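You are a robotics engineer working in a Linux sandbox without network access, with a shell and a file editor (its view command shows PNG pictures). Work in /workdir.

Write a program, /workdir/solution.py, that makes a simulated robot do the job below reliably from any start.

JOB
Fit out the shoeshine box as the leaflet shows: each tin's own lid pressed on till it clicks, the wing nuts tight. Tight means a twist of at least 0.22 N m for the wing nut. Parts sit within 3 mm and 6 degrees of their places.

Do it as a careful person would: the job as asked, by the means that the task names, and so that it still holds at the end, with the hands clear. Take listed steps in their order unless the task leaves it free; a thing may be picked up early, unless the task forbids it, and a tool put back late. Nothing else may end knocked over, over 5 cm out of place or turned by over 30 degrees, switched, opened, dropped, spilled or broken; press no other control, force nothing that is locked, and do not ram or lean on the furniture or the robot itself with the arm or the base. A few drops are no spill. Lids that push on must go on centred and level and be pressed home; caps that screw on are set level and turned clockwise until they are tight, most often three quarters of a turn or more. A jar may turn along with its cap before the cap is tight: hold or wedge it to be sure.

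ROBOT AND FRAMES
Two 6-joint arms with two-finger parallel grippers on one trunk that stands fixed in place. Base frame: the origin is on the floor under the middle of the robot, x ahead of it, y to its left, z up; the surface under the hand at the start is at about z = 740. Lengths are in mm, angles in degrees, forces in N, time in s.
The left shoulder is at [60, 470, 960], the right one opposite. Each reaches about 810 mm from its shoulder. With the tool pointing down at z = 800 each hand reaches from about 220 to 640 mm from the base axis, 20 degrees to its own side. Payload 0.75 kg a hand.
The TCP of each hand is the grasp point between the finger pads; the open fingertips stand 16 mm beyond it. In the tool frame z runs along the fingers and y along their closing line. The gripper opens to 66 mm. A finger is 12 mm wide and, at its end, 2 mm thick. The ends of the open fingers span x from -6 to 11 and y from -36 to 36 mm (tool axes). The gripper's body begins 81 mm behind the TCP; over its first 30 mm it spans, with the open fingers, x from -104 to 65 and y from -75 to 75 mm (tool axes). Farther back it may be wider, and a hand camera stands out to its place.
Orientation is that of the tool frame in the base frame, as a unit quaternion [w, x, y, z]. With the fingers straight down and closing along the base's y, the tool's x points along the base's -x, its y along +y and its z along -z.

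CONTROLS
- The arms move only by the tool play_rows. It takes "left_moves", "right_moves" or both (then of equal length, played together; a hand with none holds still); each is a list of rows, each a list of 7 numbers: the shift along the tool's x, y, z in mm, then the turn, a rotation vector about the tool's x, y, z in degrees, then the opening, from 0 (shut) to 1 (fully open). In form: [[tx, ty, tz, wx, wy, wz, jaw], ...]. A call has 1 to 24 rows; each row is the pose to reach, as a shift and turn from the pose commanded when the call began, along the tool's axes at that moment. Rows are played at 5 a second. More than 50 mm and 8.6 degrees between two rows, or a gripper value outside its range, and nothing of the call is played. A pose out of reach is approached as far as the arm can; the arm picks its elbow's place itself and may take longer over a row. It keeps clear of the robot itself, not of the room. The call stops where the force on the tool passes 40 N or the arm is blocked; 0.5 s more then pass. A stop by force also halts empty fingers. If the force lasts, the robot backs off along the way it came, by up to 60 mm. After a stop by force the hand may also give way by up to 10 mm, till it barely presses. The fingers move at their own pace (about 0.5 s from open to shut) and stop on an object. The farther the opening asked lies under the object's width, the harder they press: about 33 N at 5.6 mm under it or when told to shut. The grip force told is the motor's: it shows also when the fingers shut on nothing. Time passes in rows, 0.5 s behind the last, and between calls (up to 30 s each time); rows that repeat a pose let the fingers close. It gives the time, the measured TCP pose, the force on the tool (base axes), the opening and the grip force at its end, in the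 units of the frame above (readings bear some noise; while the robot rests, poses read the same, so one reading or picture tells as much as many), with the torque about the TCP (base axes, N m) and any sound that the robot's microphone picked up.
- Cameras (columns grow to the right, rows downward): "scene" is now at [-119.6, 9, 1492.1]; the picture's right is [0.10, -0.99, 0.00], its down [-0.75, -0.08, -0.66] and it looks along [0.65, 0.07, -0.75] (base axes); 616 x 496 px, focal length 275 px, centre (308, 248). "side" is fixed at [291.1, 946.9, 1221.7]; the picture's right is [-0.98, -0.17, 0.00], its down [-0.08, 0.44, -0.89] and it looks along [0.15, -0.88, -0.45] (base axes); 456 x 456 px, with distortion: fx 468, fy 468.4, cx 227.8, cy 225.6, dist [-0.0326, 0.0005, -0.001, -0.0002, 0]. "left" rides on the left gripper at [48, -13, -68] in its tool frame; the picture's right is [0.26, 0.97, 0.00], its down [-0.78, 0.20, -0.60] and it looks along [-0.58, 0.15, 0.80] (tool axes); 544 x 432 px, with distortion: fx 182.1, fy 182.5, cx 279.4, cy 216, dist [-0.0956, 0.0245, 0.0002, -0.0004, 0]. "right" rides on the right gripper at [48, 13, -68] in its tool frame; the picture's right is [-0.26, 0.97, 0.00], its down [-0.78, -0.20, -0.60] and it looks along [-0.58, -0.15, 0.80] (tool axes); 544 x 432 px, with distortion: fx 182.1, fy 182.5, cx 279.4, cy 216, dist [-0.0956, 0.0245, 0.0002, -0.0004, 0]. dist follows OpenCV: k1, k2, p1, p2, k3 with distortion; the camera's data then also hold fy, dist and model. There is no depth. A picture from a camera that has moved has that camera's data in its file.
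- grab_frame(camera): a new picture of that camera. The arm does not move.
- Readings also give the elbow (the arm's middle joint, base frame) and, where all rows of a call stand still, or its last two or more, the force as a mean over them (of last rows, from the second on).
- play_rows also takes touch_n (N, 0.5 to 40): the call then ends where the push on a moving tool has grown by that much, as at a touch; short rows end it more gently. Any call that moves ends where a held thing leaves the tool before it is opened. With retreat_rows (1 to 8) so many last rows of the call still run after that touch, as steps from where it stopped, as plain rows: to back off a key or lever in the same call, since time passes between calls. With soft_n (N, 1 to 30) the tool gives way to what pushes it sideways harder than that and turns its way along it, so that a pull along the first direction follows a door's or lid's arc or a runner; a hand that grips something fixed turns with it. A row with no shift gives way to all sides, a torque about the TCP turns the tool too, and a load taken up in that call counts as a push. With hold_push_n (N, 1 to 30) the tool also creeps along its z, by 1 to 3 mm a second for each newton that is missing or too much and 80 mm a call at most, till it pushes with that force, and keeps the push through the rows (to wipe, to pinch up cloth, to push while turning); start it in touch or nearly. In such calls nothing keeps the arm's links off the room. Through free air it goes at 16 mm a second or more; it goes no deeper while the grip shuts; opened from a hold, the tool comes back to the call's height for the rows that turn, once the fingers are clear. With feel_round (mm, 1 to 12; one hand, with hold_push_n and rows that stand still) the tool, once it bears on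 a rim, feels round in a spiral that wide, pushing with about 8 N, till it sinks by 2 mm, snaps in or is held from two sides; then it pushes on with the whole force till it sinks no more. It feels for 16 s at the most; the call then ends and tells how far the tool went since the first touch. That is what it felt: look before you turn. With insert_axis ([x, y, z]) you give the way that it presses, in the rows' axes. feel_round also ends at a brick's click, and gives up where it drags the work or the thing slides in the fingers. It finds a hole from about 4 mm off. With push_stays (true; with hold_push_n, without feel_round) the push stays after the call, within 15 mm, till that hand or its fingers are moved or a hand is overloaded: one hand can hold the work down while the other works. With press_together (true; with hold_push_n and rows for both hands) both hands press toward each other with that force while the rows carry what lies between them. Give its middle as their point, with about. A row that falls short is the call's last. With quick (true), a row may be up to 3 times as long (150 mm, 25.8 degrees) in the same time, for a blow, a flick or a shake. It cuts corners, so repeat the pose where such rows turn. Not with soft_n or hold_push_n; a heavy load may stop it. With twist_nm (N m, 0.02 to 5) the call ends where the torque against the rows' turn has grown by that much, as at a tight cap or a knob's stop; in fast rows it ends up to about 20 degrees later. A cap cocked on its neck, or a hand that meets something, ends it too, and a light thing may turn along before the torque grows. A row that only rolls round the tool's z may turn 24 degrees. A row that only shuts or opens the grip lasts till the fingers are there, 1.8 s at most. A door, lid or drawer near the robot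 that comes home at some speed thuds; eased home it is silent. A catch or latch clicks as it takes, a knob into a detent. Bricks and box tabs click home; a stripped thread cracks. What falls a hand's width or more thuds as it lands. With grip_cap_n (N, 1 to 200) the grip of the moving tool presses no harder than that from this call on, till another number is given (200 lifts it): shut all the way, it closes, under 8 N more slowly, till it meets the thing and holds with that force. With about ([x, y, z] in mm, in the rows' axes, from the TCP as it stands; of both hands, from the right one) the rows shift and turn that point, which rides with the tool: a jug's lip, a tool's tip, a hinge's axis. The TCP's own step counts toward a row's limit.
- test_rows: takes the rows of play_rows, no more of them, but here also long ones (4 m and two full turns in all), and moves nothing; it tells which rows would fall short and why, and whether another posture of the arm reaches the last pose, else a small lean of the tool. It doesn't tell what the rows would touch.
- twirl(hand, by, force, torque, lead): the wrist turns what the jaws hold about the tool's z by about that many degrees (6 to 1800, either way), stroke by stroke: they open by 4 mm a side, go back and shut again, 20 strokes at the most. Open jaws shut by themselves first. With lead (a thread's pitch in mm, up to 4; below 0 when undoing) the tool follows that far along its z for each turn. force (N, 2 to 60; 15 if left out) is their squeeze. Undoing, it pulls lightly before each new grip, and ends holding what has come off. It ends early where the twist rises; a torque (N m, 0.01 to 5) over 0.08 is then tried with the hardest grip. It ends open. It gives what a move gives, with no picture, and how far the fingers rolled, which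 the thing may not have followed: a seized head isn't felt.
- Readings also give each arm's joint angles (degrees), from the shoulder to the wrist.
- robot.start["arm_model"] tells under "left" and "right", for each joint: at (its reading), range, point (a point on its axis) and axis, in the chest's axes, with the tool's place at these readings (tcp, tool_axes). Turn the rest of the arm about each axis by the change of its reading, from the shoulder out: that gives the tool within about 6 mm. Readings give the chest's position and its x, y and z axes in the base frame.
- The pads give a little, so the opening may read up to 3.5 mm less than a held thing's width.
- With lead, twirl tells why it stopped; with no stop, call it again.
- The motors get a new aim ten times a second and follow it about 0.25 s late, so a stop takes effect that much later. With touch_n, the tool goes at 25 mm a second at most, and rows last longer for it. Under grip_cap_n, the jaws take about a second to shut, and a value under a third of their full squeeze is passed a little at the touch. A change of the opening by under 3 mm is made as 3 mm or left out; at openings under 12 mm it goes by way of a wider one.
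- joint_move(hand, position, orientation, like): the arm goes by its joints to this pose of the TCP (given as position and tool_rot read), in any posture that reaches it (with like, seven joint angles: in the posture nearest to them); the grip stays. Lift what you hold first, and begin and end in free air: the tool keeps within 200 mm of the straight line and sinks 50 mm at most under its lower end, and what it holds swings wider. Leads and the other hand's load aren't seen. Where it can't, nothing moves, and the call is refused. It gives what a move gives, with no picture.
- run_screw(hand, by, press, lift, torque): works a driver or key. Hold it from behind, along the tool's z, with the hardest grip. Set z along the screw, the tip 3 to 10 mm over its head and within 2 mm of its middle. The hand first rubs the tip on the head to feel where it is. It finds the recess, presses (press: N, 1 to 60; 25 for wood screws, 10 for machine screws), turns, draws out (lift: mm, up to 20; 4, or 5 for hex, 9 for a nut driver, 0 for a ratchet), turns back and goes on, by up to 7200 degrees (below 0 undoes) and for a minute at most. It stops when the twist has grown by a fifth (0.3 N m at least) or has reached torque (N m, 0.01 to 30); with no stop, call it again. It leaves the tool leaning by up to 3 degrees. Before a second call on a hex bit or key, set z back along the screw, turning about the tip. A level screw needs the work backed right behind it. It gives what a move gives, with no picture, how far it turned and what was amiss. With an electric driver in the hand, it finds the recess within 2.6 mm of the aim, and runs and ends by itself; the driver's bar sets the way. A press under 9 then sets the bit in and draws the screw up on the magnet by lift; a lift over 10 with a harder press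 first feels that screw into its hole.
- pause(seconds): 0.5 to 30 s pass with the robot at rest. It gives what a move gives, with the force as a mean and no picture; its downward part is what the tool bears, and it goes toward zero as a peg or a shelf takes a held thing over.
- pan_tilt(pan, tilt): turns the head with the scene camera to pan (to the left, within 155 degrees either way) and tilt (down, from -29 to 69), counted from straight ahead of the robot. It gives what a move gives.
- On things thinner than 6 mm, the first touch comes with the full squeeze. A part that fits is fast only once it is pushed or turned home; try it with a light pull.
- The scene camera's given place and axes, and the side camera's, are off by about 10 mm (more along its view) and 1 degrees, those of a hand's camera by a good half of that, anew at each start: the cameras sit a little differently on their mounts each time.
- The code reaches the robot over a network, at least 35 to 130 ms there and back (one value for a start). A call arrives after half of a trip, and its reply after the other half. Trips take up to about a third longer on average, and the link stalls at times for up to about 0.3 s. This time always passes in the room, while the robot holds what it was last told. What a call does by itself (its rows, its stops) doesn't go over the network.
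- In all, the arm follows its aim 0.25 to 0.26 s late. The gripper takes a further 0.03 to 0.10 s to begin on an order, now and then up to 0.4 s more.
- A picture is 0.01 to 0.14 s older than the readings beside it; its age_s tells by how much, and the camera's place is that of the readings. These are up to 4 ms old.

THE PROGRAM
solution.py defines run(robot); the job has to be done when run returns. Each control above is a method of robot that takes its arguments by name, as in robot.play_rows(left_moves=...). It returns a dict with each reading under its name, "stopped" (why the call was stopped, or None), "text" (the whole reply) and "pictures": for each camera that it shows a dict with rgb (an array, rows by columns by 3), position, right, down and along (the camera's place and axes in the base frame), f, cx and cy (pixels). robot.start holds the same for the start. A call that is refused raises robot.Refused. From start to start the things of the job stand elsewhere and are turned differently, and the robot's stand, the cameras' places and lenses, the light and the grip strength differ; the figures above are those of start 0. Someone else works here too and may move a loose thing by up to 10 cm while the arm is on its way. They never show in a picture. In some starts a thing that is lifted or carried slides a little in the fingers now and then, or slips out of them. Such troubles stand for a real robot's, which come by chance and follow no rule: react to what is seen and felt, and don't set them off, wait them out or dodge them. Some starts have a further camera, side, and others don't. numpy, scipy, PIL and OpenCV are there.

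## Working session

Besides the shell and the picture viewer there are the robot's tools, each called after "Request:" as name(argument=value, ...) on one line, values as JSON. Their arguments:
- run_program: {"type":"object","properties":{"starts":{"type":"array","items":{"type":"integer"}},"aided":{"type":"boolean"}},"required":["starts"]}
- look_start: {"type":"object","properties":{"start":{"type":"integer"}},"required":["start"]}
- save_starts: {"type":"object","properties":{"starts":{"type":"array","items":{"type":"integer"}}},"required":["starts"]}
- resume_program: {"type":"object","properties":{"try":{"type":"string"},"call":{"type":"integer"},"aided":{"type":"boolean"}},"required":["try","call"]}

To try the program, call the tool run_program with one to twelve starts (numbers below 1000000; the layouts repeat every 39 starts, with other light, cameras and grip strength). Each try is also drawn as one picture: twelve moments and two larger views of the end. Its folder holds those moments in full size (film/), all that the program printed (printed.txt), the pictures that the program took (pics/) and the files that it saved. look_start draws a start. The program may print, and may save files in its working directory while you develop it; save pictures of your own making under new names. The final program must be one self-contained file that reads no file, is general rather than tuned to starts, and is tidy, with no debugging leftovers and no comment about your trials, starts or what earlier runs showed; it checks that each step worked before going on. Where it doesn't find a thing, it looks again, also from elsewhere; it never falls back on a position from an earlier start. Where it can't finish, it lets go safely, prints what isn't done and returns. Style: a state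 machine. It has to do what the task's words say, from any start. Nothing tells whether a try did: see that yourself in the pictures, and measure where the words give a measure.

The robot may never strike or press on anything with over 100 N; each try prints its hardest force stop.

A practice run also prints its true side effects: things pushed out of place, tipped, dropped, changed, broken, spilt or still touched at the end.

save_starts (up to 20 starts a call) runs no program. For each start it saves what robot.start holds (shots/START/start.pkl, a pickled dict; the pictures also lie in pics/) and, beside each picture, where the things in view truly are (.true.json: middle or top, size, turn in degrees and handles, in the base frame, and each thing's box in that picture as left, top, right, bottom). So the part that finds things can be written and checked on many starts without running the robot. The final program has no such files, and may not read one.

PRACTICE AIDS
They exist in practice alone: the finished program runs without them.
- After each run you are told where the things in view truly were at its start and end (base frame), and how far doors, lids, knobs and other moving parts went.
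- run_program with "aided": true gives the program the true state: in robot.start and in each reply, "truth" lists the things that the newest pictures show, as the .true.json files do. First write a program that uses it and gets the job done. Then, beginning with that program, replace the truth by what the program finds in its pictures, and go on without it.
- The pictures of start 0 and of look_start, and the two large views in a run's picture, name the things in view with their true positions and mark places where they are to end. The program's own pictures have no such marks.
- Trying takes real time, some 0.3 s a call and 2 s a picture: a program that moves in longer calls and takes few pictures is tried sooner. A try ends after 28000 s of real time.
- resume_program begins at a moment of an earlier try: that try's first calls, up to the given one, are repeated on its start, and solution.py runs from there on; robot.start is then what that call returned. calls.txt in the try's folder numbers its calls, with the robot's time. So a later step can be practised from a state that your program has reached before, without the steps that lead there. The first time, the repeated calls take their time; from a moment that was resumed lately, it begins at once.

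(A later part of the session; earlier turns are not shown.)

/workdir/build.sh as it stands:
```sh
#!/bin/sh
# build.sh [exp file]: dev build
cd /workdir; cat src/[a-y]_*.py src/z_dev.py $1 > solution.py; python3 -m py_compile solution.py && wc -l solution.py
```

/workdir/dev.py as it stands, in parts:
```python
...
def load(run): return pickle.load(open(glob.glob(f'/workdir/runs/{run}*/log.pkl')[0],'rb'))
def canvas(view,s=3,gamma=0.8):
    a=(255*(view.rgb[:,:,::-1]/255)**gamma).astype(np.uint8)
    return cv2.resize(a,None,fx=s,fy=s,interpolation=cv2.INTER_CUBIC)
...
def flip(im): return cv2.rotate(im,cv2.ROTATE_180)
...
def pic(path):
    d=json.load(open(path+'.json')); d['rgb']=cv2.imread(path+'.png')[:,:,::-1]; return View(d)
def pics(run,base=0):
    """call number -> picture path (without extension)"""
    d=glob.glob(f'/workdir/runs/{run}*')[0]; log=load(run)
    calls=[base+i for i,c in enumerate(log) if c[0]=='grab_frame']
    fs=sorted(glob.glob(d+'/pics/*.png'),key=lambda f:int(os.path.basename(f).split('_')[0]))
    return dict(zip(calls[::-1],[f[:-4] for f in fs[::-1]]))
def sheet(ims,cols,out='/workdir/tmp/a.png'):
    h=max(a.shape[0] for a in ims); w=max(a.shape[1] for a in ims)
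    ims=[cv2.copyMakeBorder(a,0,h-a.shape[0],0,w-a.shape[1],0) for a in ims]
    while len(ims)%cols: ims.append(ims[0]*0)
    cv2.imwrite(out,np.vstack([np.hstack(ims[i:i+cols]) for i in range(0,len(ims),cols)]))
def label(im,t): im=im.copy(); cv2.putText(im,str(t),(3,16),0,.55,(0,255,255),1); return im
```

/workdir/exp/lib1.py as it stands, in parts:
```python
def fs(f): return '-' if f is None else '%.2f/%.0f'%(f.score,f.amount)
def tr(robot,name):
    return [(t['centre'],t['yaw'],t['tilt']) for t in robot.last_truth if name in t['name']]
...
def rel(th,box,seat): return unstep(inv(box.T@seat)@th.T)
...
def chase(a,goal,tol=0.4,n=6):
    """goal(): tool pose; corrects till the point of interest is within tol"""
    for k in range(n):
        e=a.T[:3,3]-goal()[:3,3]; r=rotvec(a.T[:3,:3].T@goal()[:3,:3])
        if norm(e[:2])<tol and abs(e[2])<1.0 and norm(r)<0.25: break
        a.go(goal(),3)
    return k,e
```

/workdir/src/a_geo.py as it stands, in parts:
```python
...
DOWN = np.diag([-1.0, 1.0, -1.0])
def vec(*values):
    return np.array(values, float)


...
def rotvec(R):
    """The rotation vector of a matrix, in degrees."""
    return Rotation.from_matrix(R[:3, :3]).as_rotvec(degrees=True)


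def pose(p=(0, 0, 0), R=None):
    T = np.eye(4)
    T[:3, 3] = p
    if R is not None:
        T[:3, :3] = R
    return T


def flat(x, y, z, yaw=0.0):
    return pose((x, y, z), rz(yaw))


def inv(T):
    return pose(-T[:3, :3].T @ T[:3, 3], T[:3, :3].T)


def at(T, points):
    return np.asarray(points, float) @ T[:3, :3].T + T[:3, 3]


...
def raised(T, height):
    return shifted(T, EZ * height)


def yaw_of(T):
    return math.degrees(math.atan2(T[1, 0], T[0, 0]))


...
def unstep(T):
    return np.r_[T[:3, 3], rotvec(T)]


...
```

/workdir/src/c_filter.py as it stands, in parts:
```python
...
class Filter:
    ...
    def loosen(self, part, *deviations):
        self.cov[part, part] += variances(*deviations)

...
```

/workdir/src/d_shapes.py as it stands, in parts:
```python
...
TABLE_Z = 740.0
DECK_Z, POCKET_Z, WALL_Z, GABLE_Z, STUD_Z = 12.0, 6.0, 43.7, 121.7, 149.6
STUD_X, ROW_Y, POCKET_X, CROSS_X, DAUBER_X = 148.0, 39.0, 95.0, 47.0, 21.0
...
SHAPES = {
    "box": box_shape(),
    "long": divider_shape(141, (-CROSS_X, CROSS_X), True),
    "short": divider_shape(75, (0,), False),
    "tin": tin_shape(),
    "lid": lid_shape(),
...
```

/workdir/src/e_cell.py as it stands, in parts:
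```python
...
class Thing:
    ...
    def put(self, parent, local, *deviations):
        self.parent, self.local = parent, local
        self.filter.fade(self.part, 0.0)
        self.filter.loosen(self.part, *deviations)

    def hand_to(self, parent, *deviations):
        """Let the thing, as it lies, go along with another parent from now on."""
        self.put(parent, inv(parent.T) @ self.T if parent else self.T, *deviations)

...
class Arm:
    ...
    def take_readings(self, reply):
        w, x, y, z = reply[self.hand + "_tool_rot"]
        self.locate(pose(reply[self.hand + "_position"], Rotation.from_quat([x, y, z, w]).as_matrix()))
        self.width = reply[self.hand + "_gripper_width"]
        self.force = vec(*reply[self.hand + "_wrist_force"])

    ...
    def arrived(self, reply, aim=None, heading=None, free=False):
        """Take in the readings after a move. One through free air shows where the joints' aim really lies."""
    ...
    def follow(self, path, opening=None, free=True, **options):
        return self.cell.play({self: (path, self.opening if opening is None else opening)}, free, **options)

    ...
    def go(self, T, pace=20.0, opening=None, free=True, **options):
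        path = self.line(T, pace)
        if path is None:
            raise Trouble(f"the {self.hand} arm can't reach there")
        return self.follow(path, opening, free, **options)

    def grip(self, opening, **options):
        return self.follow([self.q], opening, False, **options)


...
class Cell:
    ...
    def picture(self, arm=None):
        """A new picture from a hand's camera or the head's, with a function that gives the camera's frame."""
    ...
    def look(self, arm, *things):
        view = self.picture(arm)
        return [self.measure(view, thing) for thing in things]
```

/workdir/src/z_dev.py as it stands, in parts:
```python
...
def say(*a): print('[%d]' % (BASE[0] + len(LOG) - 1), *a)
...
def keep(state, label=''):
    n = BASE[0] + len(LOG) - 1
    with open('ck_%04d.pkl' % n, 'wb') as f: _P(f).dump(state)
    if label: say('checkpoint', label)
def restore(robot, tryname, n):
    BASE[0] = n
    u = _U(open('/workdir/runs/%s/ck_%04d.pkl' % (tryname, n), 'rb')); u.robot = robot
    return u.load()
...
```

Request:
resume_program(try="019_start36", call=329, aided=true)

```text
start 36: the program ran to its end; ended at 648 s after 28 calls; force stops 0; side effects: wing nut is still touched; picture: runs/020_start36/film.png
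truly, at the start (base frame, mm): shoeshine box middle [470.0, -5.0, 815.0], turned -80.0 degrees; long divider middle [451.0, -223.0, 764.0], turned -2.0 degrees; short divider middle [449.0, -265.0, 764.0], turned -2.0 degrees; short divider middle [448.0, -307.0, 764.0], turned -2.0 degrees; small black polish tin middle [379.0, 315.0, 751.0], turned -66.0 degrees; small brown polish tin middle [507.0, 215.0, 751.0], turned 48.0 degrees; small neutral polish tin middle [522.0, 357.0, 751.0], turned -41.0 degrees; blue-capped bottle middle [602.0, 310.0, 784.0], turned -179.0 degrees; red-capped bottle middle [621.0, 56.0, 784.0], turned -19.0 degrees; round dauber middle [527.0, -479.0, 782.0], turned 22.0 degrees; round dauber middle [719.0, -403.0, 782.0], turned 73.0 degrees; footrest bar middle [285.0, -14.0, 748.0], turned -92.0 degrees; rubber-topped foot pad middle [395.0, -400.0, 760.0], turned 0.0 degrees; black tin lid middle [520.0, 446.0, 745.0], turned -95.0 degrees; brown tin lid middle [331.0, 215.0, 745.0], turned -179.0 degrees; neutral tin lid middle [269.0, 361.0, 745.0], turned -102.0 degrees
truly, at the end (base frame, mm): shoeshine box middle [475.0, -10.0, 815.0], turned -79.0 degrees; long divider middle [475.0, -10.0, 770.0], turned 101.0 degrees; short divider middle [484.0, -56.0, 770.0], turned 11.0 degrees; short divider middle [466.0, 36.0, 770.0], turned -169.0 degrees; small neutral polish tin middle [522.0, 357.0, 751.0], turned -41.0 degrees; blue-capped bottle middle [495.0, 90.0, 789.0], turned -118.0 degrees; red-capped bottle middle [621.0, 56.0, 784.0], turned -19.0 degrees; round dauber middle [509.0, 18.0, 787.0], turned 35.0 degrees; round dauber middle [499.0, -39.0, 782.0], turned 147.0 degrees; footrest bar middle [475.0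, -9.0, 870.0], turned -79.0 degrees; rubber-topped foot pad middle [395.0, -400.0, 760.0], turned 0.0 degrees; black tin lid middle [435.0, -16.0, 764.0], turned 143.0 degrees; brown tin lid middle [420.0, 75.0, 764.0], turned 160.0 degrees; neutral tin lid middle [269.0, 361.0, 745.0], turned -102.0 degrees; wing nut middle [503.0, -155.0, 893.0], turned 62.0 degrees; wing nut middle [679.0, -308.0, 750.0], turned 57.0 degrees
[337] pick nut1 right lean 0 0.82/48 0.76/54 0.82/52 err [ 1.13  0.77 -0.71  0.11  0.03  0.23] w 16.0 16.0 inhand [-0.    0.58  0.26 -0.06  0.53  0.59]
[340]  hover ['0.78/254', '0.82/154', '0.84/51'] [ 0.11 -2.39 44.24  0.06 -0.4   0.63] [  36.27   44.8    44.05   -2.45   93.69 -147.65]
[342]  hover ['0.78/240', '0.91/132', '0.83/51'] [-1.87  0.73 25.8  -0.05 -0.23  0.23]
[344] (2, array([-0.06, -0.27, -0.14]))
[345]  hover ['0.79/249', '0.92/127', '0.85/51'] [ 0.01  0.01 15.01 -0.1   0.04  0.02] [-9.7 -7.3 -0.2] [([502.0, -156.0, 901.0], 1.0, 1), ([679.0, -308.0, 750.0], 57.0, 0)]
[347]  down [-1.69 -1.2  13.46 -0.24  0.59 -0.08] [-4.9 -3.6  7.2] [([503.0, -154.0, 899.0], 1.0, 1), ([679.0, -308.0, 750.0], 57.0, 0)]
[349]  turn [ -1.71  -0.38  10.34   0.57   0.24 -60.22] -87.15026712055699 [-7.9 -6.  -1.8] [0.06, -0.11, 0.0] 16.0 [([502.0, -155.0, 896.0], -59.0, 1), ([679.0, -308.0, 750.0], 57.0, 0)]
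[351]  turn [  -2.14   -0.43    7.76    1.13   -0.01 -119.94] -27.462969310137023 [-1.2 -1.1  4.1] [-0.09, -0.05, 0.05] 16.0 [([502.0, -155.0, 894.0], -119.0, 0)]
[353]  turn [  -2.24    0.      7.5     1.49   -0.12 -179.86] 32.4986196062394 [-10.   -6.6   0. ] [0.2, -0.15, 0.02] 16.0 [([502.0, -155.0, 894.0], -178.0, 0)]
[355]  turn [ -1.87   0.29   7.31  -0.78   0.39 120.23] 92.4087871846177 [-8.7 -7.4  1.5] [0.11, -0.18, 0.06] 16.0 [([503.0, -155.0, 893.0], 122.0, 0), ([679.0, -308.0, 750.0], 57.0, 0)]
[357]  turn [-1.68  0.2   7.11 -0.39  0.5  60.05] 152.52980223174023 [ 1.2  1.  12.6] [-0.08, 0.22, 0.04] 16.0 [([503.0, -155.0, 893.0], 62.0, 0), ([679.0, -308.0, 750.0], 57.0, 0)]
[357] checkpoint turned
calls 29 real 33 cpu 1
```

```bash
cd /workdir && sed -i "s/DECK_Z, POCKET_Z, WALL_Z, GABLE_Z, STUD_Z = 12.0, 6.0,/DECK_Z, POCKET_Z, WALL_Z, GABLE_Z, STUD_Z = 12.0, 5.0,/" src/d_shapes.py && cat > exp/e12.py <<'E'
def main(robot):
    cell,T,th,seat,plan=restore(robot,'020_start36',357); P=cell.P; L=cell.arms['left']; R=a=cell.arms['right']; box=T['box'][0]; bar=T['bar'][0]
    def roll(deg,per,jaw,**k):
        n=math.ceil(abs(deg)/per)
        for i in range(0,n,24):
            m=min(24,n-i); o=robot.play_rows(right_moves=[[0,0,0,0,0,deg/n*(j+1),jaw/66] for j in range(m)],**k)
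            s=a.slack.copy(); a.take_readings(o)
            if o['stopped']: break
        return o
    a.grip(48); th.hand_to(box,1,1,1,1,1,2); a.go(raised(a.T,2),2)
    for k in range(16):
        roll(-180,20,48); 
        if k%4==0: cell.filter.loosen(th.part,0,0,1,0,0,5); r=cell.look(a,box,bar,th); say([fs(f) for f in r],rel(th,box,seat))
        a.grip(0,grip_cap_n=12)
        o=roll(180,10,0,twist_nm=0.1); th.local=th.local@flat(0,0,-0.5)
        say(' turn',a.q[5],a.force,o['right_wrist_torque'],a.width,o['right_grip_force'],robot.clock)
        if o['stopped']: break
        a.grip(48)
        if k%2: a.go(raised(a.T,-1),2)
    keep((cell,T,th,seat,plan),'turned')
    cell.picture(a); say(tr(robot,'nut'))
    a.grip(0,grip_cap_n=200); a.arrived(robot.pause(seconds=0.5))
    for k in range(16):
        o=roll(2,2,0); cell.picture(a); say(' step',a.q[5],o['right_wrist_torque'],a.width,tr(robot,'nut')[0],tr(robot,'box'))
        if abs(o['right_wrist_torque'][2])>0.5: break
    a.grip(48); cell.picture(a); a.go(raised(a.T,40),10)
    keep((cell,T,th,seat,plan),'tight')
E
./build.sh "exp/lib1.py exp/e12.py"
```

```text
1370 solution.py
```

Request:
resume_program(try="020_start36", call=357, aided=true)

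```text
start 36: the program ran to its end; ended at 853 s after 115 calls; force stops 0; side effects: none; picture: runs/021_start36/film.png
truly, at the start (base frame, mm): shoeshine box middle [470.0, -5.0, 815.0], turned -80.0 degrees; long divider middle [451.0, -223.0, 764.0], turned -2.0 degrees; short divider middle [449.0, -265.0, 764.0], turned -2.0 degrees; short divider middle [448.0, -307.0, 764.0], turned -2.0 degrees; small black polish tin middle [379.0, 315.0, 751.0], turned -66.0 degrees; small brown polish tin middle [507.0, 215.0, 751.0], turned 48.0 degrees; small neutral polish tin middle [522.0, 357.0, 751.0], turned -41.0 degrees; blue-capped bottle middle [602.0, 310.0, 784.0], turned -179.0 degrees; red-capped bottle middle [621.0, 56.0, 784.0], turned -19.0 degrees; round dauber middle [527.0, -479.0, 782.0], turned 22.0 degrees; round dauber middle [719.0, -403.0, 782.0], turned 73.0 degrees; footrest bar middle [285.0, -14.0, 748.0], turned -92.0 degrees; rubber-topped foot pad middle [395.0, -400.0, 760.0], turned 0.0 degrees; black tin lid middle [520.0, 446.0, 745.0], turned -95.0 degrees; brown tin lid middle [331.0, 215.0, 745.0], turned -179.0 degrees; neutral tin lid middle [269.0, 361.0, 745.0], turned -102.0 degrees
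truly, at the end (base frame, mm): shoeshine box middle [434.0, 16.0, 815.0], turned -92.0 degrees; long divider middle [433.0, 15.0, 770.0], turned 88.0 degrees; short divider middle [432.0, -32.0, 770.0], turned -2.0 degrees; short divider middle [435.0, 62.0, 770.0], turned 178.0 degrees; small neutral polish tin middle [522.0, 357.0, 751.0], turned -41.0 degrees; blue-capped bottle middle [475.0, 110.0, 789.0], turned -130.0 degrees; red-capped bottle middle [621.0, 56.0, 784.0], turned -19.0 degrees; round dauber middle [466.0, 43.0, 787.0], turned 22.0 degrees; round dauber middle [451.0, -18.0, 782.0], turned 135.0 degrees; footrest bar middle [434.0, 15.0, 870.0], turned -92.0 degrees; rubber-topped foot pad middle [395.0, -400.0, 760.0], turned 0.0 degrees; black tin lid middle [395.0, 16.0, 764.0], turned 131.0 degrees; brown tin lid middle [398.0, 111.0, 764.0], turned 148.0 degrees; neutral tin lid middle [269.0, 361.0, 745.0], turned -102.0 degrees; wing nut middle [429.0, -132.0, 892.0], turned -130.0 degrees; wing nut middle [679.0, -308.0, 750.0], turned 57.0 degrees
, -308.0, 750.0], 57.0, 0)]
[440]  step 154.8274186203005 [-0.05, 0.19, 0.01] 0.0 ([429.0, -132.0, 892.0], -130.0, 0) [([434.0, 16.0, 815.0], -92.0, 0)]
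[442]  step 156.83727334180506 [0.19, -0.14, 0.04] 0.0 ([429.0, -132.0, 892.0], -130.0, 0) [([434.0, 16.0, 815.0], -92.0, 0)]
[444]  step 158.6978511823436 [-0.16, 0.13, 0.04] 0.0 ([429.0, -132.0, 892.0], -130.0, 0) [([434.0, 16.0, 815.0], -92.0, 0)]
[446]  step 160.68888828622303 [0.03, -0.15, 0.03] 0.0 ([429.0, -132.0, 892.0], -130.0, 0) [([434.0, 16.0, 815.0], -92.0, 0)]
[448]  step 162.80973427206027 [-0.07, 0.17, -0.01] 0.0 ([429.0, -132.0, 892.0], -130.0, 0) [([434.0, 16.0, 815.0], -92.0, 0)]
[450]  step 164.72370152702848 [0.12, -0.21, 0.04] 0.0 ([429.0, -132.0, 892.0], -130.0, 0) [([434.0, 16.0, 815.0], -92.0, 0)]
[452]  step 166.7708825412088 [0.11, -0.08, 0.01] 0.0 ([429.0, -132.0, 892.0], -130.0, 0) [([434.0, 16.0, 815.0], -92.0, 0)]
[454]  step 168.65864779171608 [0.14, -0.16, 0.03] 0.0 ([429.0, -132.0, 892.0], -130.0, 0) [([434.0, 16.0, 815.0], -92.0, 0)]
[456]  step 170.78504954495497 [0.02, -0.1, 0.02] 0.0 ([429.0, -132.0, 892.0], -130.0, 0) [([434.0, 16.0, 815.0], -92.0, 0)]
[458]  step 172.87488865664346 [-0.04, 0.18, -0.03] 0.0 ([429.0, -132.0, 892.0], -130.0, 0) [([434.0, 16.0, 815.0], -92.0, 0)]
[460]  step 174.99379055764794 [-0.04, 0.17, -0.01] 0.0 ([429.0, -132.0, 892.0], -130.0, 0) [([434.0, 16.0, 815.0], -92.0, 0)]
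[462]  step 175.08186299393347 [-0.05, -0.02, 0.05] 0.0 ([429.0, -132.0, 892.0], -130.0, 0) [([434.0, 16.0, 815.0], -92.0, 0)]
[464]  step 175.11185997457318 [-0.05, -0.01, 0.04] 0.0 ([429.0, -132.0, 892.0], -130.0, 0) [([434.0, 16.0, 815.0], -92.0, 0)]
[466]  step 175.09939611084602 [0.01, -0.09, 0.03] 0.0 ([429.0, -132.0, 892.0], -130.0, 0) [([434.0, 16.0, 815.0], -92.0, 0)]
[468]  step 175.1389277196516 [0.03, -0.19, 0.04] 0.0 ([429.0, -132.0, 892.0], -130.0, 0) [([434.0, 16.0, 815.0], -92.0, 0)]
[470]  step 175.174006716073 [-0.04, -0.09, 0.03] 0.0 ([429.0, -132.0, 892.0], -130.0, 0) [([434.0, 16.0, 815.0], -92.0, 0)]
Traceback (most recent call last):
  File "solution.py", line 1269, in run
    try: main(Rec(robot))
         ~~~~^^^^^^^^^^^^
  File "solution.py", line 1369, in main
    a.grip(48); cell.picture(a); a.go(raised(a.T,40),10)
                                 ~~~~^^^^^^^^^^^^^^^^^^^
  File "solution.py", line 949, in go
    raise Trouble(f"the {self.hand} arm can't reach there")
<run_path>.Trouble: the right arm can't reach there
calls 116 real 176 cpu 1
```

```bash
cd /workdir && cut -c1-170 runs/021_start36/printed.txt | head -22; ./py - <<'E'
from dev import *
log=load('021')
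for i,c in enumerate(log[:46]):
    o=c[2]
    if c[0]=='play_rows': print(357+i,len(c[1]['right_moves']),np.array(o['right_position']),np.array(o['right_joint angles']),o['right_gripper_width'],np.array(o['right_wrist_force']))
E
```

```text
[361] ['0.82/180', '0.84/41', '0.80/59'] [-0.76 -0.34  6.07  0.12  0.23 61.9 ]
[363]  turn 152.75962050045007 [-12.3  -9.6   0.1] [0.13, -0.13, 0.03] 16.0 9.7 661.7
[367]  turn 152.48253031375742 [2.9 1.8 0.7] [0.02, 0.05, 0.06] 16.0 10.5 671.8
[372]  turn 152.24072408754805 [-3.1 -3.1  6.4] [0.16, -0.25, 0.08] 13.1 10.5 686.8
[376]  turn 152.69535601469616 [ 0.1 -4.1  9.4] [0.08, -0.02, 0.05] 0.0 20.9 698.8
[380] ['0.21/188', '0.14/37', '0.18/62'] [-0.76 -0.34  4.07  0.12  0.23 61.9 ]
[382]  turn 152.7682132314839 [-5.7 -4.6 -1. ] [0.12, -0.22, 0.01] 0.0 1.3 710.4
[386]  turn 152.9770621590035 [1.8 1.1 1.1] [-0.08, 0.2, -0.01] 0.0 21.1 721.1
[391]  turn 152.67791447714242 [0.  0.5 0.8] [0.01, 0.01, 0.01] 0.0 0.1 732.9
[395]  turn 152.78899106152923 [-1.1 -1.1  1.2] [-0.03, 0.07, 0.03] 0.0 15.7 743.6
[399] ['0.15/176', '0.21/36', '0.15/62'] [-0.77 -0.34  2.07  0.12  0.23 61.9 ]
[401]  turn 152.57301256450742 [-0.4  0.4 -0.3] [0.11, -0.13, 0.03] 0.0 19.3 755.3
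[405]  turn 152.74962955223108 [-3.2 -4.2 -0.5] [0.09, -0.07, -0.01] 0.0 0.1 766.1
[410]  turn 152.6517311230438 [0.3 0.3 0.3] [0.0, -0.12, 0.02] 0.0 0.1 777.7
[414]  turn 152.6523979372382 [-4.8 -3.6 -2.3] [0.09, -0.23, 0.0] 0.0 21.4 788.7
[418] ['0.13/181', '0.22/36', '0.15/65'] [-0.78 -0.34  0.07  0.12  0.23 61.9 ]
[420]  turn 152.72132978283742 [-3.1 -1.3  0.7] [-0.04, 0.06, -0.01] 0.0 20.9 800.2
[424]  turn 152.86466736881013 [-5.8 -4.   0.3] [0.09, -0.07, 0.01] 0.0 21.6 810.7
[429]  turn 152.70700966405448 [-4.4 -3.4  0.1] [0.02, -0.05, 0.01] 0.0 0.0 822.1
[433]  turn 152.75187834877374 [1.1 0.6 0.9] [-0.06, 0.18, -0.01] 0.6 0.0 832.5
[435] checkpoint turned
[436] [([429.0, -132.0, 892.0], -130.0, 0), ([679.0, -308.0, 750.0], 57.0, 0)]
358 1 [ 505.2 -156.3  896.5] [ 36.2  44.7   0.   52.1  -2.8  85.1 153. ] 48.0 [-1.9 -1.2  0.9]
359 1 [ 505.3 -156.2  895.6] [ 36.2  44.7   0.   52.2  -2.7  84.9 153. ] 48.0 [-2.  -1.2 -0.7]
360 9 [ 505.6 -156.   895.9] [ 36.2  44.7   0.   52.2  -2.8  84.9 -26.6] 48.0 [3.2 2.8 1.1]
362 1 [ 505.5 -155.3  896.3] [ 36.2  44.7   0.   52.2  -2.8  84.8 -27. ] 17.0 [-0.9 -0.7 -0.4]
363 18 [ 505.4 -157.7  896.6] [ 36.1  44.7   0.   52.1  -2.8  85.3 152.7] 16.0 [-12.3  -9.6   0.1]
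364 1 [ 505.4 -155.3  897.9] [ 36.2  44.7   0.   51.8  -2.6  85.2 152.9] 48.0 [-8.4 -5.7 -3.2]
365 9 [ 505.9 -155.   897.8] [ 36.2  44.7   0.   51.9  -2.7  85.  -26.8] 48.0 [4.3 2.9 1.3]
366 1 [ 506.2 -155.6  897.9] [ 36.3  44.7   0.   51.9  -3.   85.1 -27. ] 16.0 [-3.1 -3.1 -0.2]
367 18 [ 505.9 -156.4  897.4] [ 36.1  44.6   0.   52.   -2.8  85.1 152.5] 16.0 [2.9 1.8 0.7]
368 1 [ 506.1 -156.2  897.1] [ 36.1  44.6   0.   52.1  -2.8  84.9 153. ] 48.0 [7.2 5.9 1.1]
369 1 [ 506.5 -155.9  893.7] [ 36.2  44.9   0.   52.3  -2.8  84.5 153.1] 47.7 [-4.4 -3.7 10. ]
370 9 [ 510.  -157.1  893.5] [ 35.8  45.2   0.   51.7  -2.8  84.5 -24.9] 49.3 [ 7.   3.1 13.3]
371 1 [ 510.  -161.5  893.6] [ 35.6  45.    0.   52.1  -3.1  84.8 -27.6] 14.4 [ 1.  -2.  12.7]
372 18 [ 509.2 -152.3  893.7] [ 36.3  45.3   0.   51.5  -2.9  83.9 152.2] 13.1 [-3.1 -3.1  6.4]
373 1 [ 502.  -147.2  893.8] [ 37.1  45.3   0.   51.4  -2.6  84.9 153.3] 47.4 [-8.1 -4.   9. ]
374 9 [ 509.3 -159.   893.5] [ 35.8  45.1   0.   51.8  -3.   84.8 -25.2] 47.7 [-3.9 -4.8 11.9]
375 1 [ 517.9 -167.   893.6] [ 34.7  45.3   0.   51.6  -3.5  84.3 -27.1] 0.0 [-0.6 -4.3  9.6]
376 18 [ 517.3 -167.1  893.7] [ 34.7  45.2   0.   51.6  -3.3  84.3 152.5] 0.0 [ 0.1 -4.1  9.4]
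377 1 [ 519.6 -169.9  893.7] [ 34.4  45.2   0.   51.8  -3.5  84.1 153.2] 46.7 [ 8.   0.4 12.6]
378 1 [ 519.5 -169.9  893.7] [ 34.4  45.2   0.   51.7  -3.4  84.2 153.2] 46.4 [ 1.  -3.3  9.3]
379 9 [ 504.7 -158.   883.6] [ 36.1  46.    0.   52.3  -2.9  84.9 -26.2] 47.4 [1.5 1.2 3.3]
381 1 [ 503.7 -158.2  881.2] [ 36.2  46.2   0.   52.4  -3.   85.  -26.8] 0.0 [-4.3 -2.7  0.9]
382 18 [ 503.  -158.1  879.9] [ 36.2  46.2   0.   52.6  -2.9  84.8 152.7] 0.0 [-5.7 -4.6 -1. ]
383 1 [ 505.4 -161.1  880. ] [ 35.8  46.1   0.   52.6  -2.8  84.7 153. ] 48.3 [3.6 1.2 3.3]
384 9 [ 503.4 -157.3  880.4] [ 36.2  46.1   0.   52.6  -2.8  84.7 -26.5] 48.6 [4.1 2.5 1.6]
385 1 [ 501.7 -158.3  878.9] [ 36.3  46.2   0.   52.8  -2.9  84.9 -26.8] 0.0 [-8.6 -7.7 -1.6]
386 18 [ 502.7 -157.6  880.5] [ 36.3  46.2   0.   52.4  -2.9  85.  152.8] 0.0 [1.8 1.1 1.1]
387 1 [ 502.8 -157.5  879.5] [ 36.3  46.2   0.   52.6  -2.9  84.7 152.8] 47.7 [-2.4 -2.8  0. ]
388 1 [ 502.8 -159.3  876.9] [ 36.1  46.2   0.   53.2  -2.9  84.4 152.9] 47.7 [6.3 3.9 4.5]
389 9 [ 501.  -159.7  876.1] [ 36.2  46.2   0.   53.4  -2.8  84.6 -26.8] 47.7 [-5.2 -3.7  0.7]
390 1 [ 500.7 -159.7  873.4] [ 36.3  46.2   0.   53.9  -3.   84.  -26.8] 0.0 [-1.4 -0.6 -0.1]
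391 18 [ 501.1 -158.4  874.7] [ 36.3  46.2   0.   53.5  -2.7  84.2 152.6] 0.0 [0.  0.5 0.8]
392 1 [ 501.2 -158.6  874.6] [ 36.2  46.2   0.   53.5  -2.8  84.1 153.1] 47.7 [6.2 3.3 3.3]
393 9 [ 500.9 -158.5  875.1] [ 36.2  46.2   0.   53.4  -2.8  84.4 -26.4] 47.7 [-4.9 -3.7 -0.1]
394 1 [ 501.  -159.1  874.9] [ 36.3  46.2   0.   53.4  -2.9  84.4 -26.8] 0.0 [0.  0.1 0.2]
395 18 [ 500.3 -158.6  875.1] [ 36.3  46.3   0.   53.3  -2.7  84.6 152.7] 0.0 [-1.1 -1.1  1.2]
396 1 [ 500.4 -158.6  875. ] [ 36.3  46.3   0.   53.3  -2.7  84.6 152.8] 47.7 [-5.7 -4.1  0.3]
397 1 [ 500.5 -158.4  872.1] [ 36.3  46.3   0.   53.9  -2.7  83.8 152.8] 47.7 [3.8 2.4 2.3]
398 9 [ 500.4 -159.7  869.7] [ 36.2  46.3   0.   54.3  -2.9  83.5 -26.8] 47.7 [-5.8 -4.9 -0.2]
400 1 [ 499.3 -160.3  868.4] [ 36.2  46.3   0.   54.5  -2.8  83.6 -26.9] 0.0 [-9.1 -6.3 -1.4]
401 18 [ 499.8 -159.4  868.2] [ 36.2  46.3   0.   54.6  -2.8  83.1 152.6] 0.0 [-0.4  0.4 -0.3]
402 1 [ 499.7 -160.7  868.4] [ 36.1  46.3   0.   54.6  -2.7  83.4 153. ] 47.7 [-4.2 -3.  -0.1]
```

```bash
cd /workdir && cat >> dev.py <<'E'
class _U(pickle.Unpickler):
    def persistent_load(s, i): return None if i=='robot' else globals()[i[6:]] if i.startswith('class') else SHAPES[i[6:]]
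def ck(run,n): return _U(open(glob.glob(f'/workdir/runs/{run}*/ck_{n:04d}.pkl')[0],'rb')).load()
E
./py - <<'E'
from dev import *
cell,T,th,seat,plan=ck('020',357); a=cell.arms['right']; box=T['box'][0]; bar=T['bar'][0]
print(a.read[:3,3],a.T[:3,3],a.offsets,a.base.local[:3,3],unstep(th.local),box.T[:3,3],bar.T[:3,3], at(inv(box.T),at(a.T,(2.4,0,16))))
log=load('021')
for i in (1,12,13):
    a.take_readings(log[i][2]); print(a.read[:3,3],at(inv(box.T),at(a.T,(2.4,0,16))))
P=pics('020',329); P.update(pics('021',357)); print(sorted(P)[:14])
sheet([label(flip(canvas(pic(P[n]),4,0.6)[4*110:4*230,4*220:4*340]),n) for n in (333,337,345,347,349,351,357,361)],4)
E
```

```text
[ 504.82 -156.37  900.51] [ 502.44 -154.49  902.13] [-0.87 -0.42  0.39  3.01 -1.62  3.29] [  55.15 -472.48  958.55] [  -0.86    0.     17.32   -1.14 -179.46    0.26] [474.25  -9.27 740.  ] [474.3   -8.71 862.72] [146.03   3.75 146.14]
[ 505.2 -156.3  896.5] [146.1    4.15 142.09]
[ 506.5 -155.9  893.7] [145.93   5.62 139.34]
[ 510.  -157.1  893.5] [151.25   5.71 139.17]
[331, 333, 337, 340, 342, 345, 347, 349, 351, 353, 355, 357, 361, 380]
```

View /workdir/tmp/a.png

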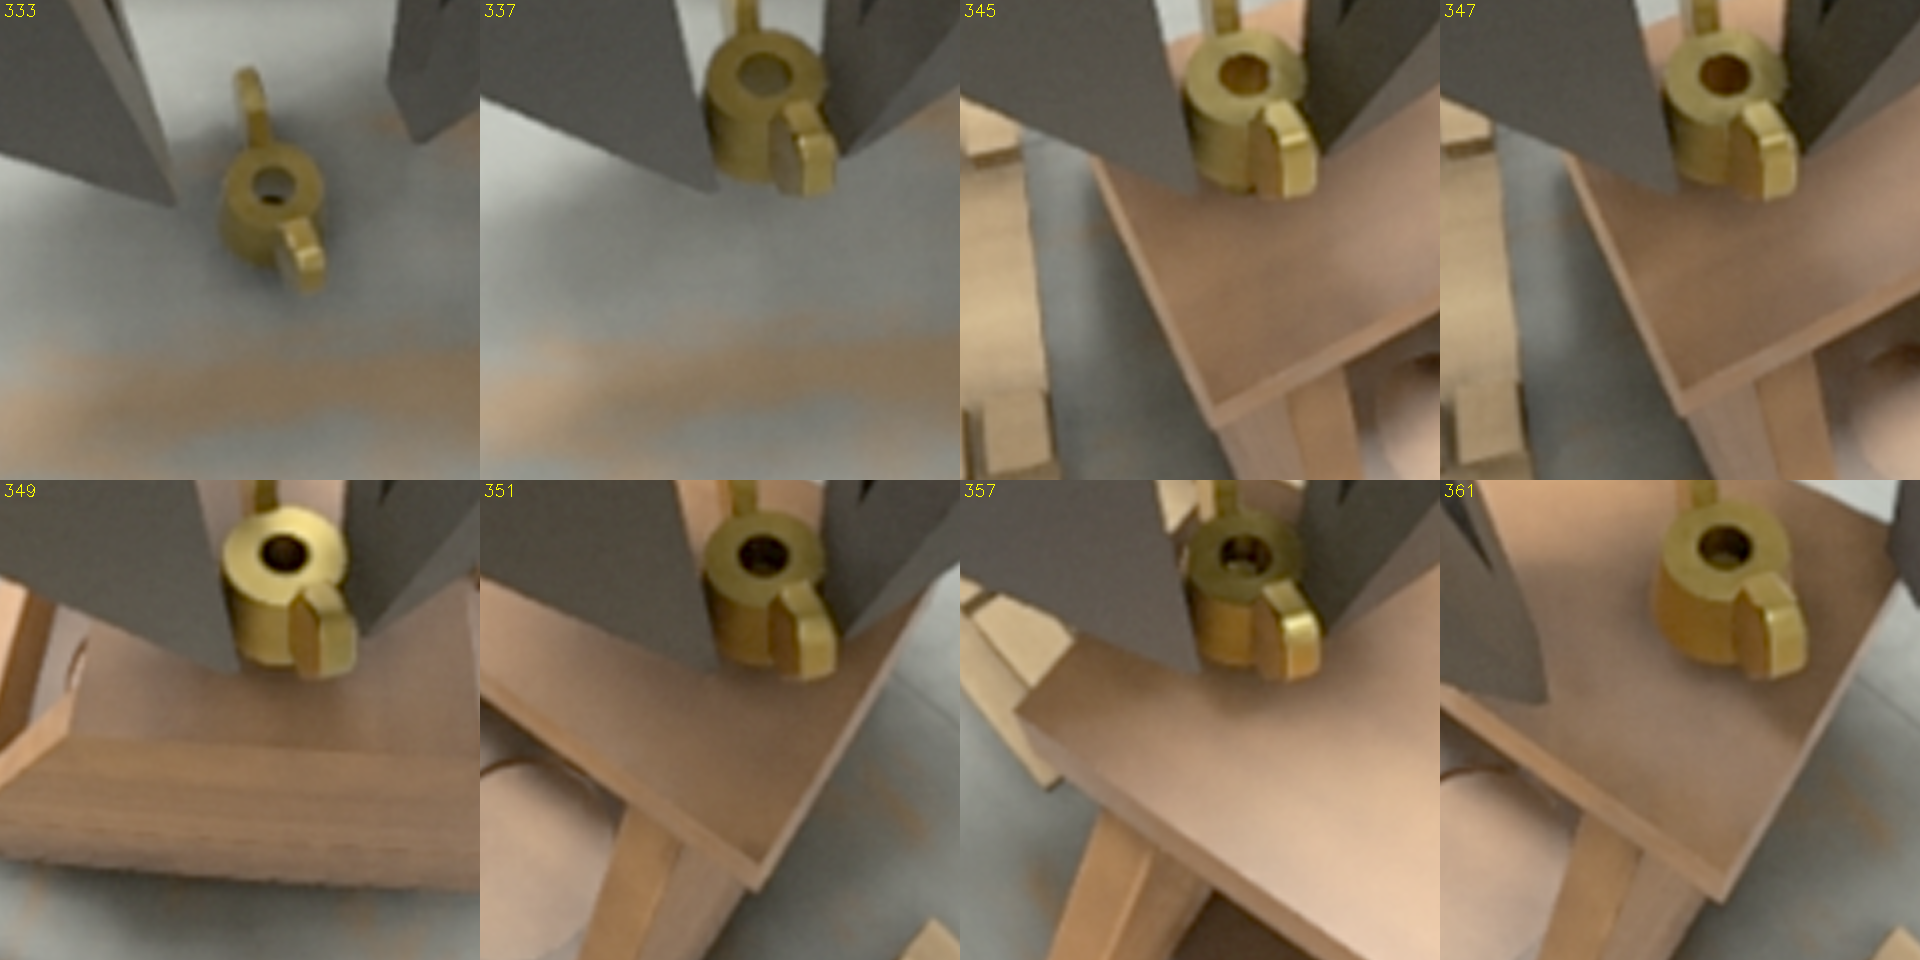

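```bash
cd /workdir && cat > exp/e12.py <<'E'
def main(robot):
    cell,T,th,seat,plan=restore(robot,'020_start36',357); P=cell.P; L=cell.arms['left']; R=a=cell.arms['right']; box=T['box'][0]; bar=T['bar'][0]
    def roll(deg,per,jaw,free,**k):
        n=math.ceil(abs(deg)/per)
        return a.follow([a.q+vec(0,0,0,0,0,deg*(j+1)/n) for j in range(n)],jaw,free,**k)
    th.hand_to(box,1,1,1,1,1,2); a.go(raised(a.T,5),5,48)
    th.put(box,flat(148,0,th.local[2,3],yaw_of(th.local)),.1,.1,1,.1,.1,3)
    for k in range(16):
        roll(-180,20,48,True); th.local=th.local@flat(0,0,0,180)
        cell.filter.loosen(box.part,.5,.5,0,0,0,.2); cell.filter.loosen(th.part,0,0,.2,0,0,4); r=cell.look(a,box,bar,th)
        goal=lambda: th.T@pose((0,0,5+17.5),DOWN)
        e=rotvec(inv(goal())@a.T)[2]
        c=chase(a,goal,0.6)
        say([fs(f) for f in r],th.local[2,3]-137.7,e,c,tr(robot,'nut')[0])
        a.grip(0,grip_cap_n=12)
        if not 13<a.width<18: say('width',a.width); break
        q0=a.q[5]; o=roll(180,10,0,False,twist_nm=0.1); th.local=th.local@flat(0,0,-(a.q[5]-q0)/360,q0-a.q[5])
        say(' turn',a.q[5],a.force,o['right_wrist_torque'],a.width,o['right_grip_force'],robot.clock)
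        if o['stopped']: break
        a.grip(48)
    keep((cell,T,th,seat,plan),'turned')
    cell.picture(a); say(tr(robot,'nut'))
    a.grip(0,grip_cap_n=200)
    for k in range(16):
        o=roll(2,2,0,False); cell.picture(a); say(' step',a.q[5],a.slack[5],o['right_wrist_torque'],a.width,tr(robot,'nut')[0],tr(robot,'box'))
        if abs(o['right_wrist_torque'][2])>0.5: break
    a.grip(48); cell.picture(a); a.go(raised(a.T,40),10)
    keep((cell,T,th,seat,plan),'tight')
E
./build.sh "exp/lib1.py exp/e12.py"
```

```text
1371 solution.py
```

Request:
resume_program(try="020_start36", call=357, aided=true)

```text
start 36: the program ran to its end; ended at 812 s after 120 calls; force stops 0; side effects: none; picture: runs/022_start36/film.png
truly, at the start (base frame, mm): shoeshine box middle [470.0, -5.0, 815.0], turned -80.0 degrees; long divider middle [451.0, -223.0, 764.0], turned -2.0 degrees; short divider middle [449.0, -265.0, 764.0], turned -2.0 degrees; short divider middle [448.0, -307.0, 764.0], turned -2.0 degrees; small black polish tin middle [379.0, 315.0, 751.0], turned -66.0 degrees; small brown polish tin middle [507.0, 215.0, 751.0], turned 48.0 degrees; small neutral polish tin middle [522.0, 357.0, 751.0], turned -41.0 degrees; blue-capped bottle middle [602.0, 310.0, 784.0], turned -179.0 degrees; red-capped bottle middle [621.0, 56.0, 784.0], turned -19.0 degrees; round dauber middle [527.0, -479.0, 782.0], turned 22.0 degrees; round dauber middle [719.0, -403.0, 782.0], turned 73.0 degrees; footrest bar middle [285.0, -14.0, 748.0], turned -92.0 degrees; rubber-topped foot pad middle [395.0, -400.0, 760.0], turned 0.0 degrees; black tin lid middle [520.0, 446.0, 745.0], turned -95.0 degrees; brown tin lid middle [331.0, 215.0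, 745.0], turned -179.0 degrees; neutral tin lid middle [269.0, 361.0, 745.0], turned -102.0 degrees
truly, at the end (base frame, mm): shoeshine box middle [486.0, -9.0, 815.0], turned -75.0 degrees; long divider middle [486.0, -9.0, 770.0], turned 105.0 degrees; short divider middle [497.0, -55.0, 770.0], turned 15.0 degrees; short divider middle [474.0, 36.0, 770.0], turned -165.0 degrees; small black polish tin middle [447.0, -18.0, 756.0], turned -143.0 degrees; small neutral polish tin middle [522.0, 357.0, 751.0], turned -41.0 degrees; blue-capped bottle middle [499.0, 91.0, 789.0], turned -115.0 degrees; red-capped bottle middle [621.0, 56.0, 784.0], turned -19.0 degrees; round dauber middle [523.0, 29.0, 787.0], turned 38.0 degrees; round dauber middle [512.0, -36.0, 782.0], turned 151.0 degrees; footrest bar middle [485.0, -9.0, 870.0], turned -76.0 degrees; rubber-topped foot pad middle [395.0, -400.0, 760.0], turned 0.0 degrees; black tin lid middle [447.0, -18.0, 764.0], turned 147.0 degrees; brown tin lid middle [425.0, 72.0, 764.0], turned 164.0 degrees; neutral tin lid middle [269.0, 361.0, 745.0], turned -102.0 degrees; wing nut middle [523.0, -153.0, 889.0], turned 120.0 degrees
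89.0], 122.0, 0)
[440] width 0.0
[440] checkpoint turned
[441] [([514.0, -152.0, 889.0], 114.0, 0), ([679.0, -308.0, 750.0], 57.0, 0)]
[444]  step -68.68038457744231 0.5541069874793152 [-0.17, 0.14, 0.02] 0.0 ([514.0, -152.0, 889.0], 114.0, 0) [([481.0, -8.0, 815.0], -77.0, 0)]
[446]  step -67.09313337864116 0.5327488011988493 [-0.1, 0.2, -0.02] 0.0 ([514.0, -152.0, 889.0], 114.0, 0) [([481.0, -8.0, 815.0], -77.0, 0)]
[448]  step -65.39515255470221 0.4220191760610561 [-0.1, 0.14, -0.02] 0.0 ([514.0, -152.0, 889.0], 114.0, 0) [([481.0, -8.0, 815.0], -77.0, 0)]
[450]  step -63.70377123946435 0.42861868476214227 [0.12, -0.27, 0.02] 0.0 ([514.0, -152.0, 889.0], 114.0, 0) [([481.0, -8.0, 815.0], -77.0, 0)]
[452]  step -61.995928600106105 0.4121573606417499 [0.18, -0.16, 0.02] 0.0 ([514.0, -152.0, 889.0], 114.0, 0) [([481.0, -8.0, 815.0], -77.0, 0)]
[454]  step -60.061208457184414 0.18527985707830652 [0.12, -0.11, 0.03] 0.0 ([514.0, -152.0, 889.0], 114.0, 0) [([481.0, -8.0, 815.0], -77.0, 0)]
[456]  step -58.24632423047284 0.30511577328842066 [0.14, -0.08, 0.03] 0.0 ([514.0, -152.0, 889.0], 114.0, 0) [([481.0, -8.0, 815.0], -77.0, 0)]
[458]  step -56.16625197569095 0.03992774521810816 [0.15, -0.07, 0.01] 0.0 ([514.0, -152.0, 889.0], 114.0, 0) [([481.0, -8.0, 815.0], -77.0, 0)]
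[460]  step -54.456192193538314 0.4099402178473639 [0.03, 0.07, 0.02] 0.0 ([514.0, -152.0, 889.0], 114.0, 0) [([481.0, -8.0, 815.0], -77.0, 0)]
[462]  step -52.31687561849841 -0.019316575039908912 [0.06, 0.03, -0.01] 0.0 ([514.0, -152.0, 889.0], 114.0, 0) [([481.0, -8.0, 815.0], -77.0, 0)]
[464]  step -50.533206238497065 0.3363306199986553 [0.03, 0.03, 0.01] 0.0 ([514.0, -152.0, 889.0], 114.0, 0) [([481.0, -8.0, 815.0], -77.0, 0)]
[466]  step -48.48370712957057 0.07050089107350033 [0.07, 0.05, 0.0] 0.0 ([514.0, -152.0, 889.0], 114.0, 0) [([481.0, -8.0, 815.0], -77.0, 0)]
[468]  step -46.442699490783994 0.07899236121342312 [0.06, -0.04, 0.02] 0.0 ([514.0, -152.0, 889.0], 114.0, 0) [([481.0, -8.0, 815.0], -77.0, 0)]
[470]  step -44.34613126003352 0.023431769249526724 [0.01, 0.01, -0.02] 0.0 ([514.0, -152.0, 889.0], 114.0, 0) [([481.0, -8.0, 815.0], -77.0, 0)]
[472]  step -42.52064782394199 0.29451656390846637 [-0.05, 0.04, -0.03] 0.0 ([514.0, -152.0, 889.0], 114.0, 0) [([481.0, -8.0, 815.0], -77.0, 0)]
[474]  step -40.87970984573961 0.4790620217976169 [-0.04, 0.13, 0.01] 0.0 ([514.0, -152.0, 889.0], 114.0, 0) [([481.0, -8.0, 815.0], -77.0, 0)]
[477] checkpoint tight
calls 121 real 147 cpu 2
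```

```bash
cd /workdir && cut -c1-170 runs/022_start36/printed.txt | head -30
```

```text
[366] ['0.83/182', '0.83/43', '0.80/60'] 7.193753671082703 2.700396290216764 (5, array([-0.99, -0.02, -2.04])) ([503.0, -155.0, 893.0], 62.0, 0)
[368]  turn 150.35621315675073 [-2.5 -1.5  2.4] [0.21, -0.08, 0.05] 14.1 10.4 666.9
[377] ['0.83/171', '0.81/45', '0.63/59'] 6.547453224453221 4.89811297968454 (5, array([ 0.77,  0.64, -1.6 ])) ([503.0, -155.0, 893.0], -94.0, 0)
[379]  turn 145.09741349905786 [-4.  -3.3 -0.2] [0.07, -0.18, 0.04] 13.4 10.6 685.3
[385] ['0.83/167', '0.78/49', '0.63/57'] 5.961159886558562 5.639056959829661 (3, array([0.28, 0.06, 0.16])) ([503.0, -155.0, 892.0], 93.0, 0)
[387]  turn 139.87326177642203 [-5.1 -4.2  1.2] [-0.02, 0.1, 0.05] 13.8 10.3 701.0
[393] ['0.84/152', '0.84/52', '0.62/58'] 5.453710836723332 3.6863008189250093 (3, array([ 0.03, -0.53,  0.7 ])) ([505.0, -155.0, 892.0], -83.0, 0)
[395]  turn 135.70366161053425 [-4.4 -3.2  0.4] [-0.06, -0.06, 0.05] 13.1 10.8 717.6
[404] ['0.85/148', '0.81/56', '0.60/57'] 4.790165913806646 5.502523025962849 (5, array([-0.63, -0.13, -0.47])) ([504.0, -155.0, 891.0], 102.0, 0)
[406]  turn 130.1937990608259 [-0.9  0.1 -4. ] [-0.06, -0.02, 0.07] 13.1 9.7 736.7
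[412] ['0.85/133', '0.83/68', '0.61/57'] 4.166794538270409 6.351568327649082 (3, array([-0.51, -0.12, -0.48])) ([503.0, -156.0, 891.0], -72.0, 0)
[414]  turn 123.42587830453597 [2.8 2.7 4.9] [0.0, -0.08, 0.06] 14.1 9.8 752.0
[423] ['0.87/116', '0.85/74', '0.62/59'] 3.451890997646558 4.8604924797991 (5, array([-0.56,  0.25,  0.56])) ([503.0, -156.0, 890.0], 113.0, 0)
[425]  turn 119.37530779512129 [2.4 0.8 4.3] [-0.11, 0.11, 0.02] 14.1 10.5 770.7
[433] ['0.85/135', '0.84/76', '0.62/58'] 2.7870300329067277 5.552801676201283 (5, array([ 0.21,  0.37, -0.24])) ([504.0, -155.0, 890.0], -63.0, 0)
[435]  turn 114.32784218985793 [1.8 1.  2.5] [-0.08, 0.22, 0.05] 14.4 10.0 786.7
[439] ['0.86/136', '0.86/93', '0.62/59'] 2.1997934945253803 4.786717214635711 (1, array([ 0.08, -0.15,  0.19])) ([506.0, -155.0, 889.0], 122.0, 0)
[440] width 0.0
[440] checkpoint turned
[441] [([514.0, -152.0, 889.0], 114.0, 0), ([679.0, -308.0, 750.0], 57.0, 0)]
[444]  step -68.68038457744231 0.5541069874793152 [-0.17, 0.14, 0.02] 0.0 ([514.0, -152.0, 889.0], 114.0, 0) [([481.0, -8.0, 815.0], -77.0, 0)]
[446]  step -67.09313337864116 0.5327488011988493 [-0.1, 0.2, -0.02] 0.0 ([514.0, -152.0, 889.0], 114.0, 0) [([481.0, -8.0, 815.0], -77.0, 0)]
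[448]  step -65.39515255470221 0.4220191760610561 [-0.1, 0.14, -0.02] 0.0 ([514.0, -152.0, 889.0], 114.0, 0) [([481.0, -8.0, 815.0], -77.0, 0)]
[450]  step -63.70377123946435 0.42861868476214227 [0.12, -0.27, 0.02] 0.0 ([514.0, -152.0, 889.0], 114.0, 0) [([481.0, -8.0, 815.0], -77.0, 0)]
[452]  step -61.995928600106105 0.4121573606417499 [0.18, -0.16, 0.02] 0.0 ([514.0, -152.0, 889.0], 114.0, 0) [([481.0, -8.0, 815.0], -77.0, 0)]
[454]  step -60.061208457184414 0.18527985707830652 [0.12, -0.11, 0.03] 0.0 ([514.0, -152.0, 889.0], 114.0, 0) [([481.0, -8.0, 815.0], -77.0, 0)]
[456]  step -58.24632423047284 0.30511577328842066 [0.14, -0.08, 0.03] 0.0 ([514.0, -152.0, 889.0], 114.0, 0) [([481.0, -8.0, 815.0], -77.0, 0)]
[458]  step -56.16625197569095 0.03992774521810816 [0.15, -0.07, 0.01] 0.0 ([514.0, -152.0, 889.0], 114.0, 0) [([481.0, -8.0, 815.0], -77.0, 0)]
[460]  step -54.456192193538314 0.4099402178473639 [0.03, 0.07, 0.02] 0.0 ([514.0, -152.0, 889.0], 114.0, 0) [([481.0, -8.0, 815.0], -77.0, 0)]
[462]  step -52.31687561849841 -0.019316575039908912 [0.06, 0.03, -0.01] 0.0 ([514.0, -152.0, 889.0], 114.0, 0) [([481.0, -8.0, 815.0], -77.0, 0)]
```

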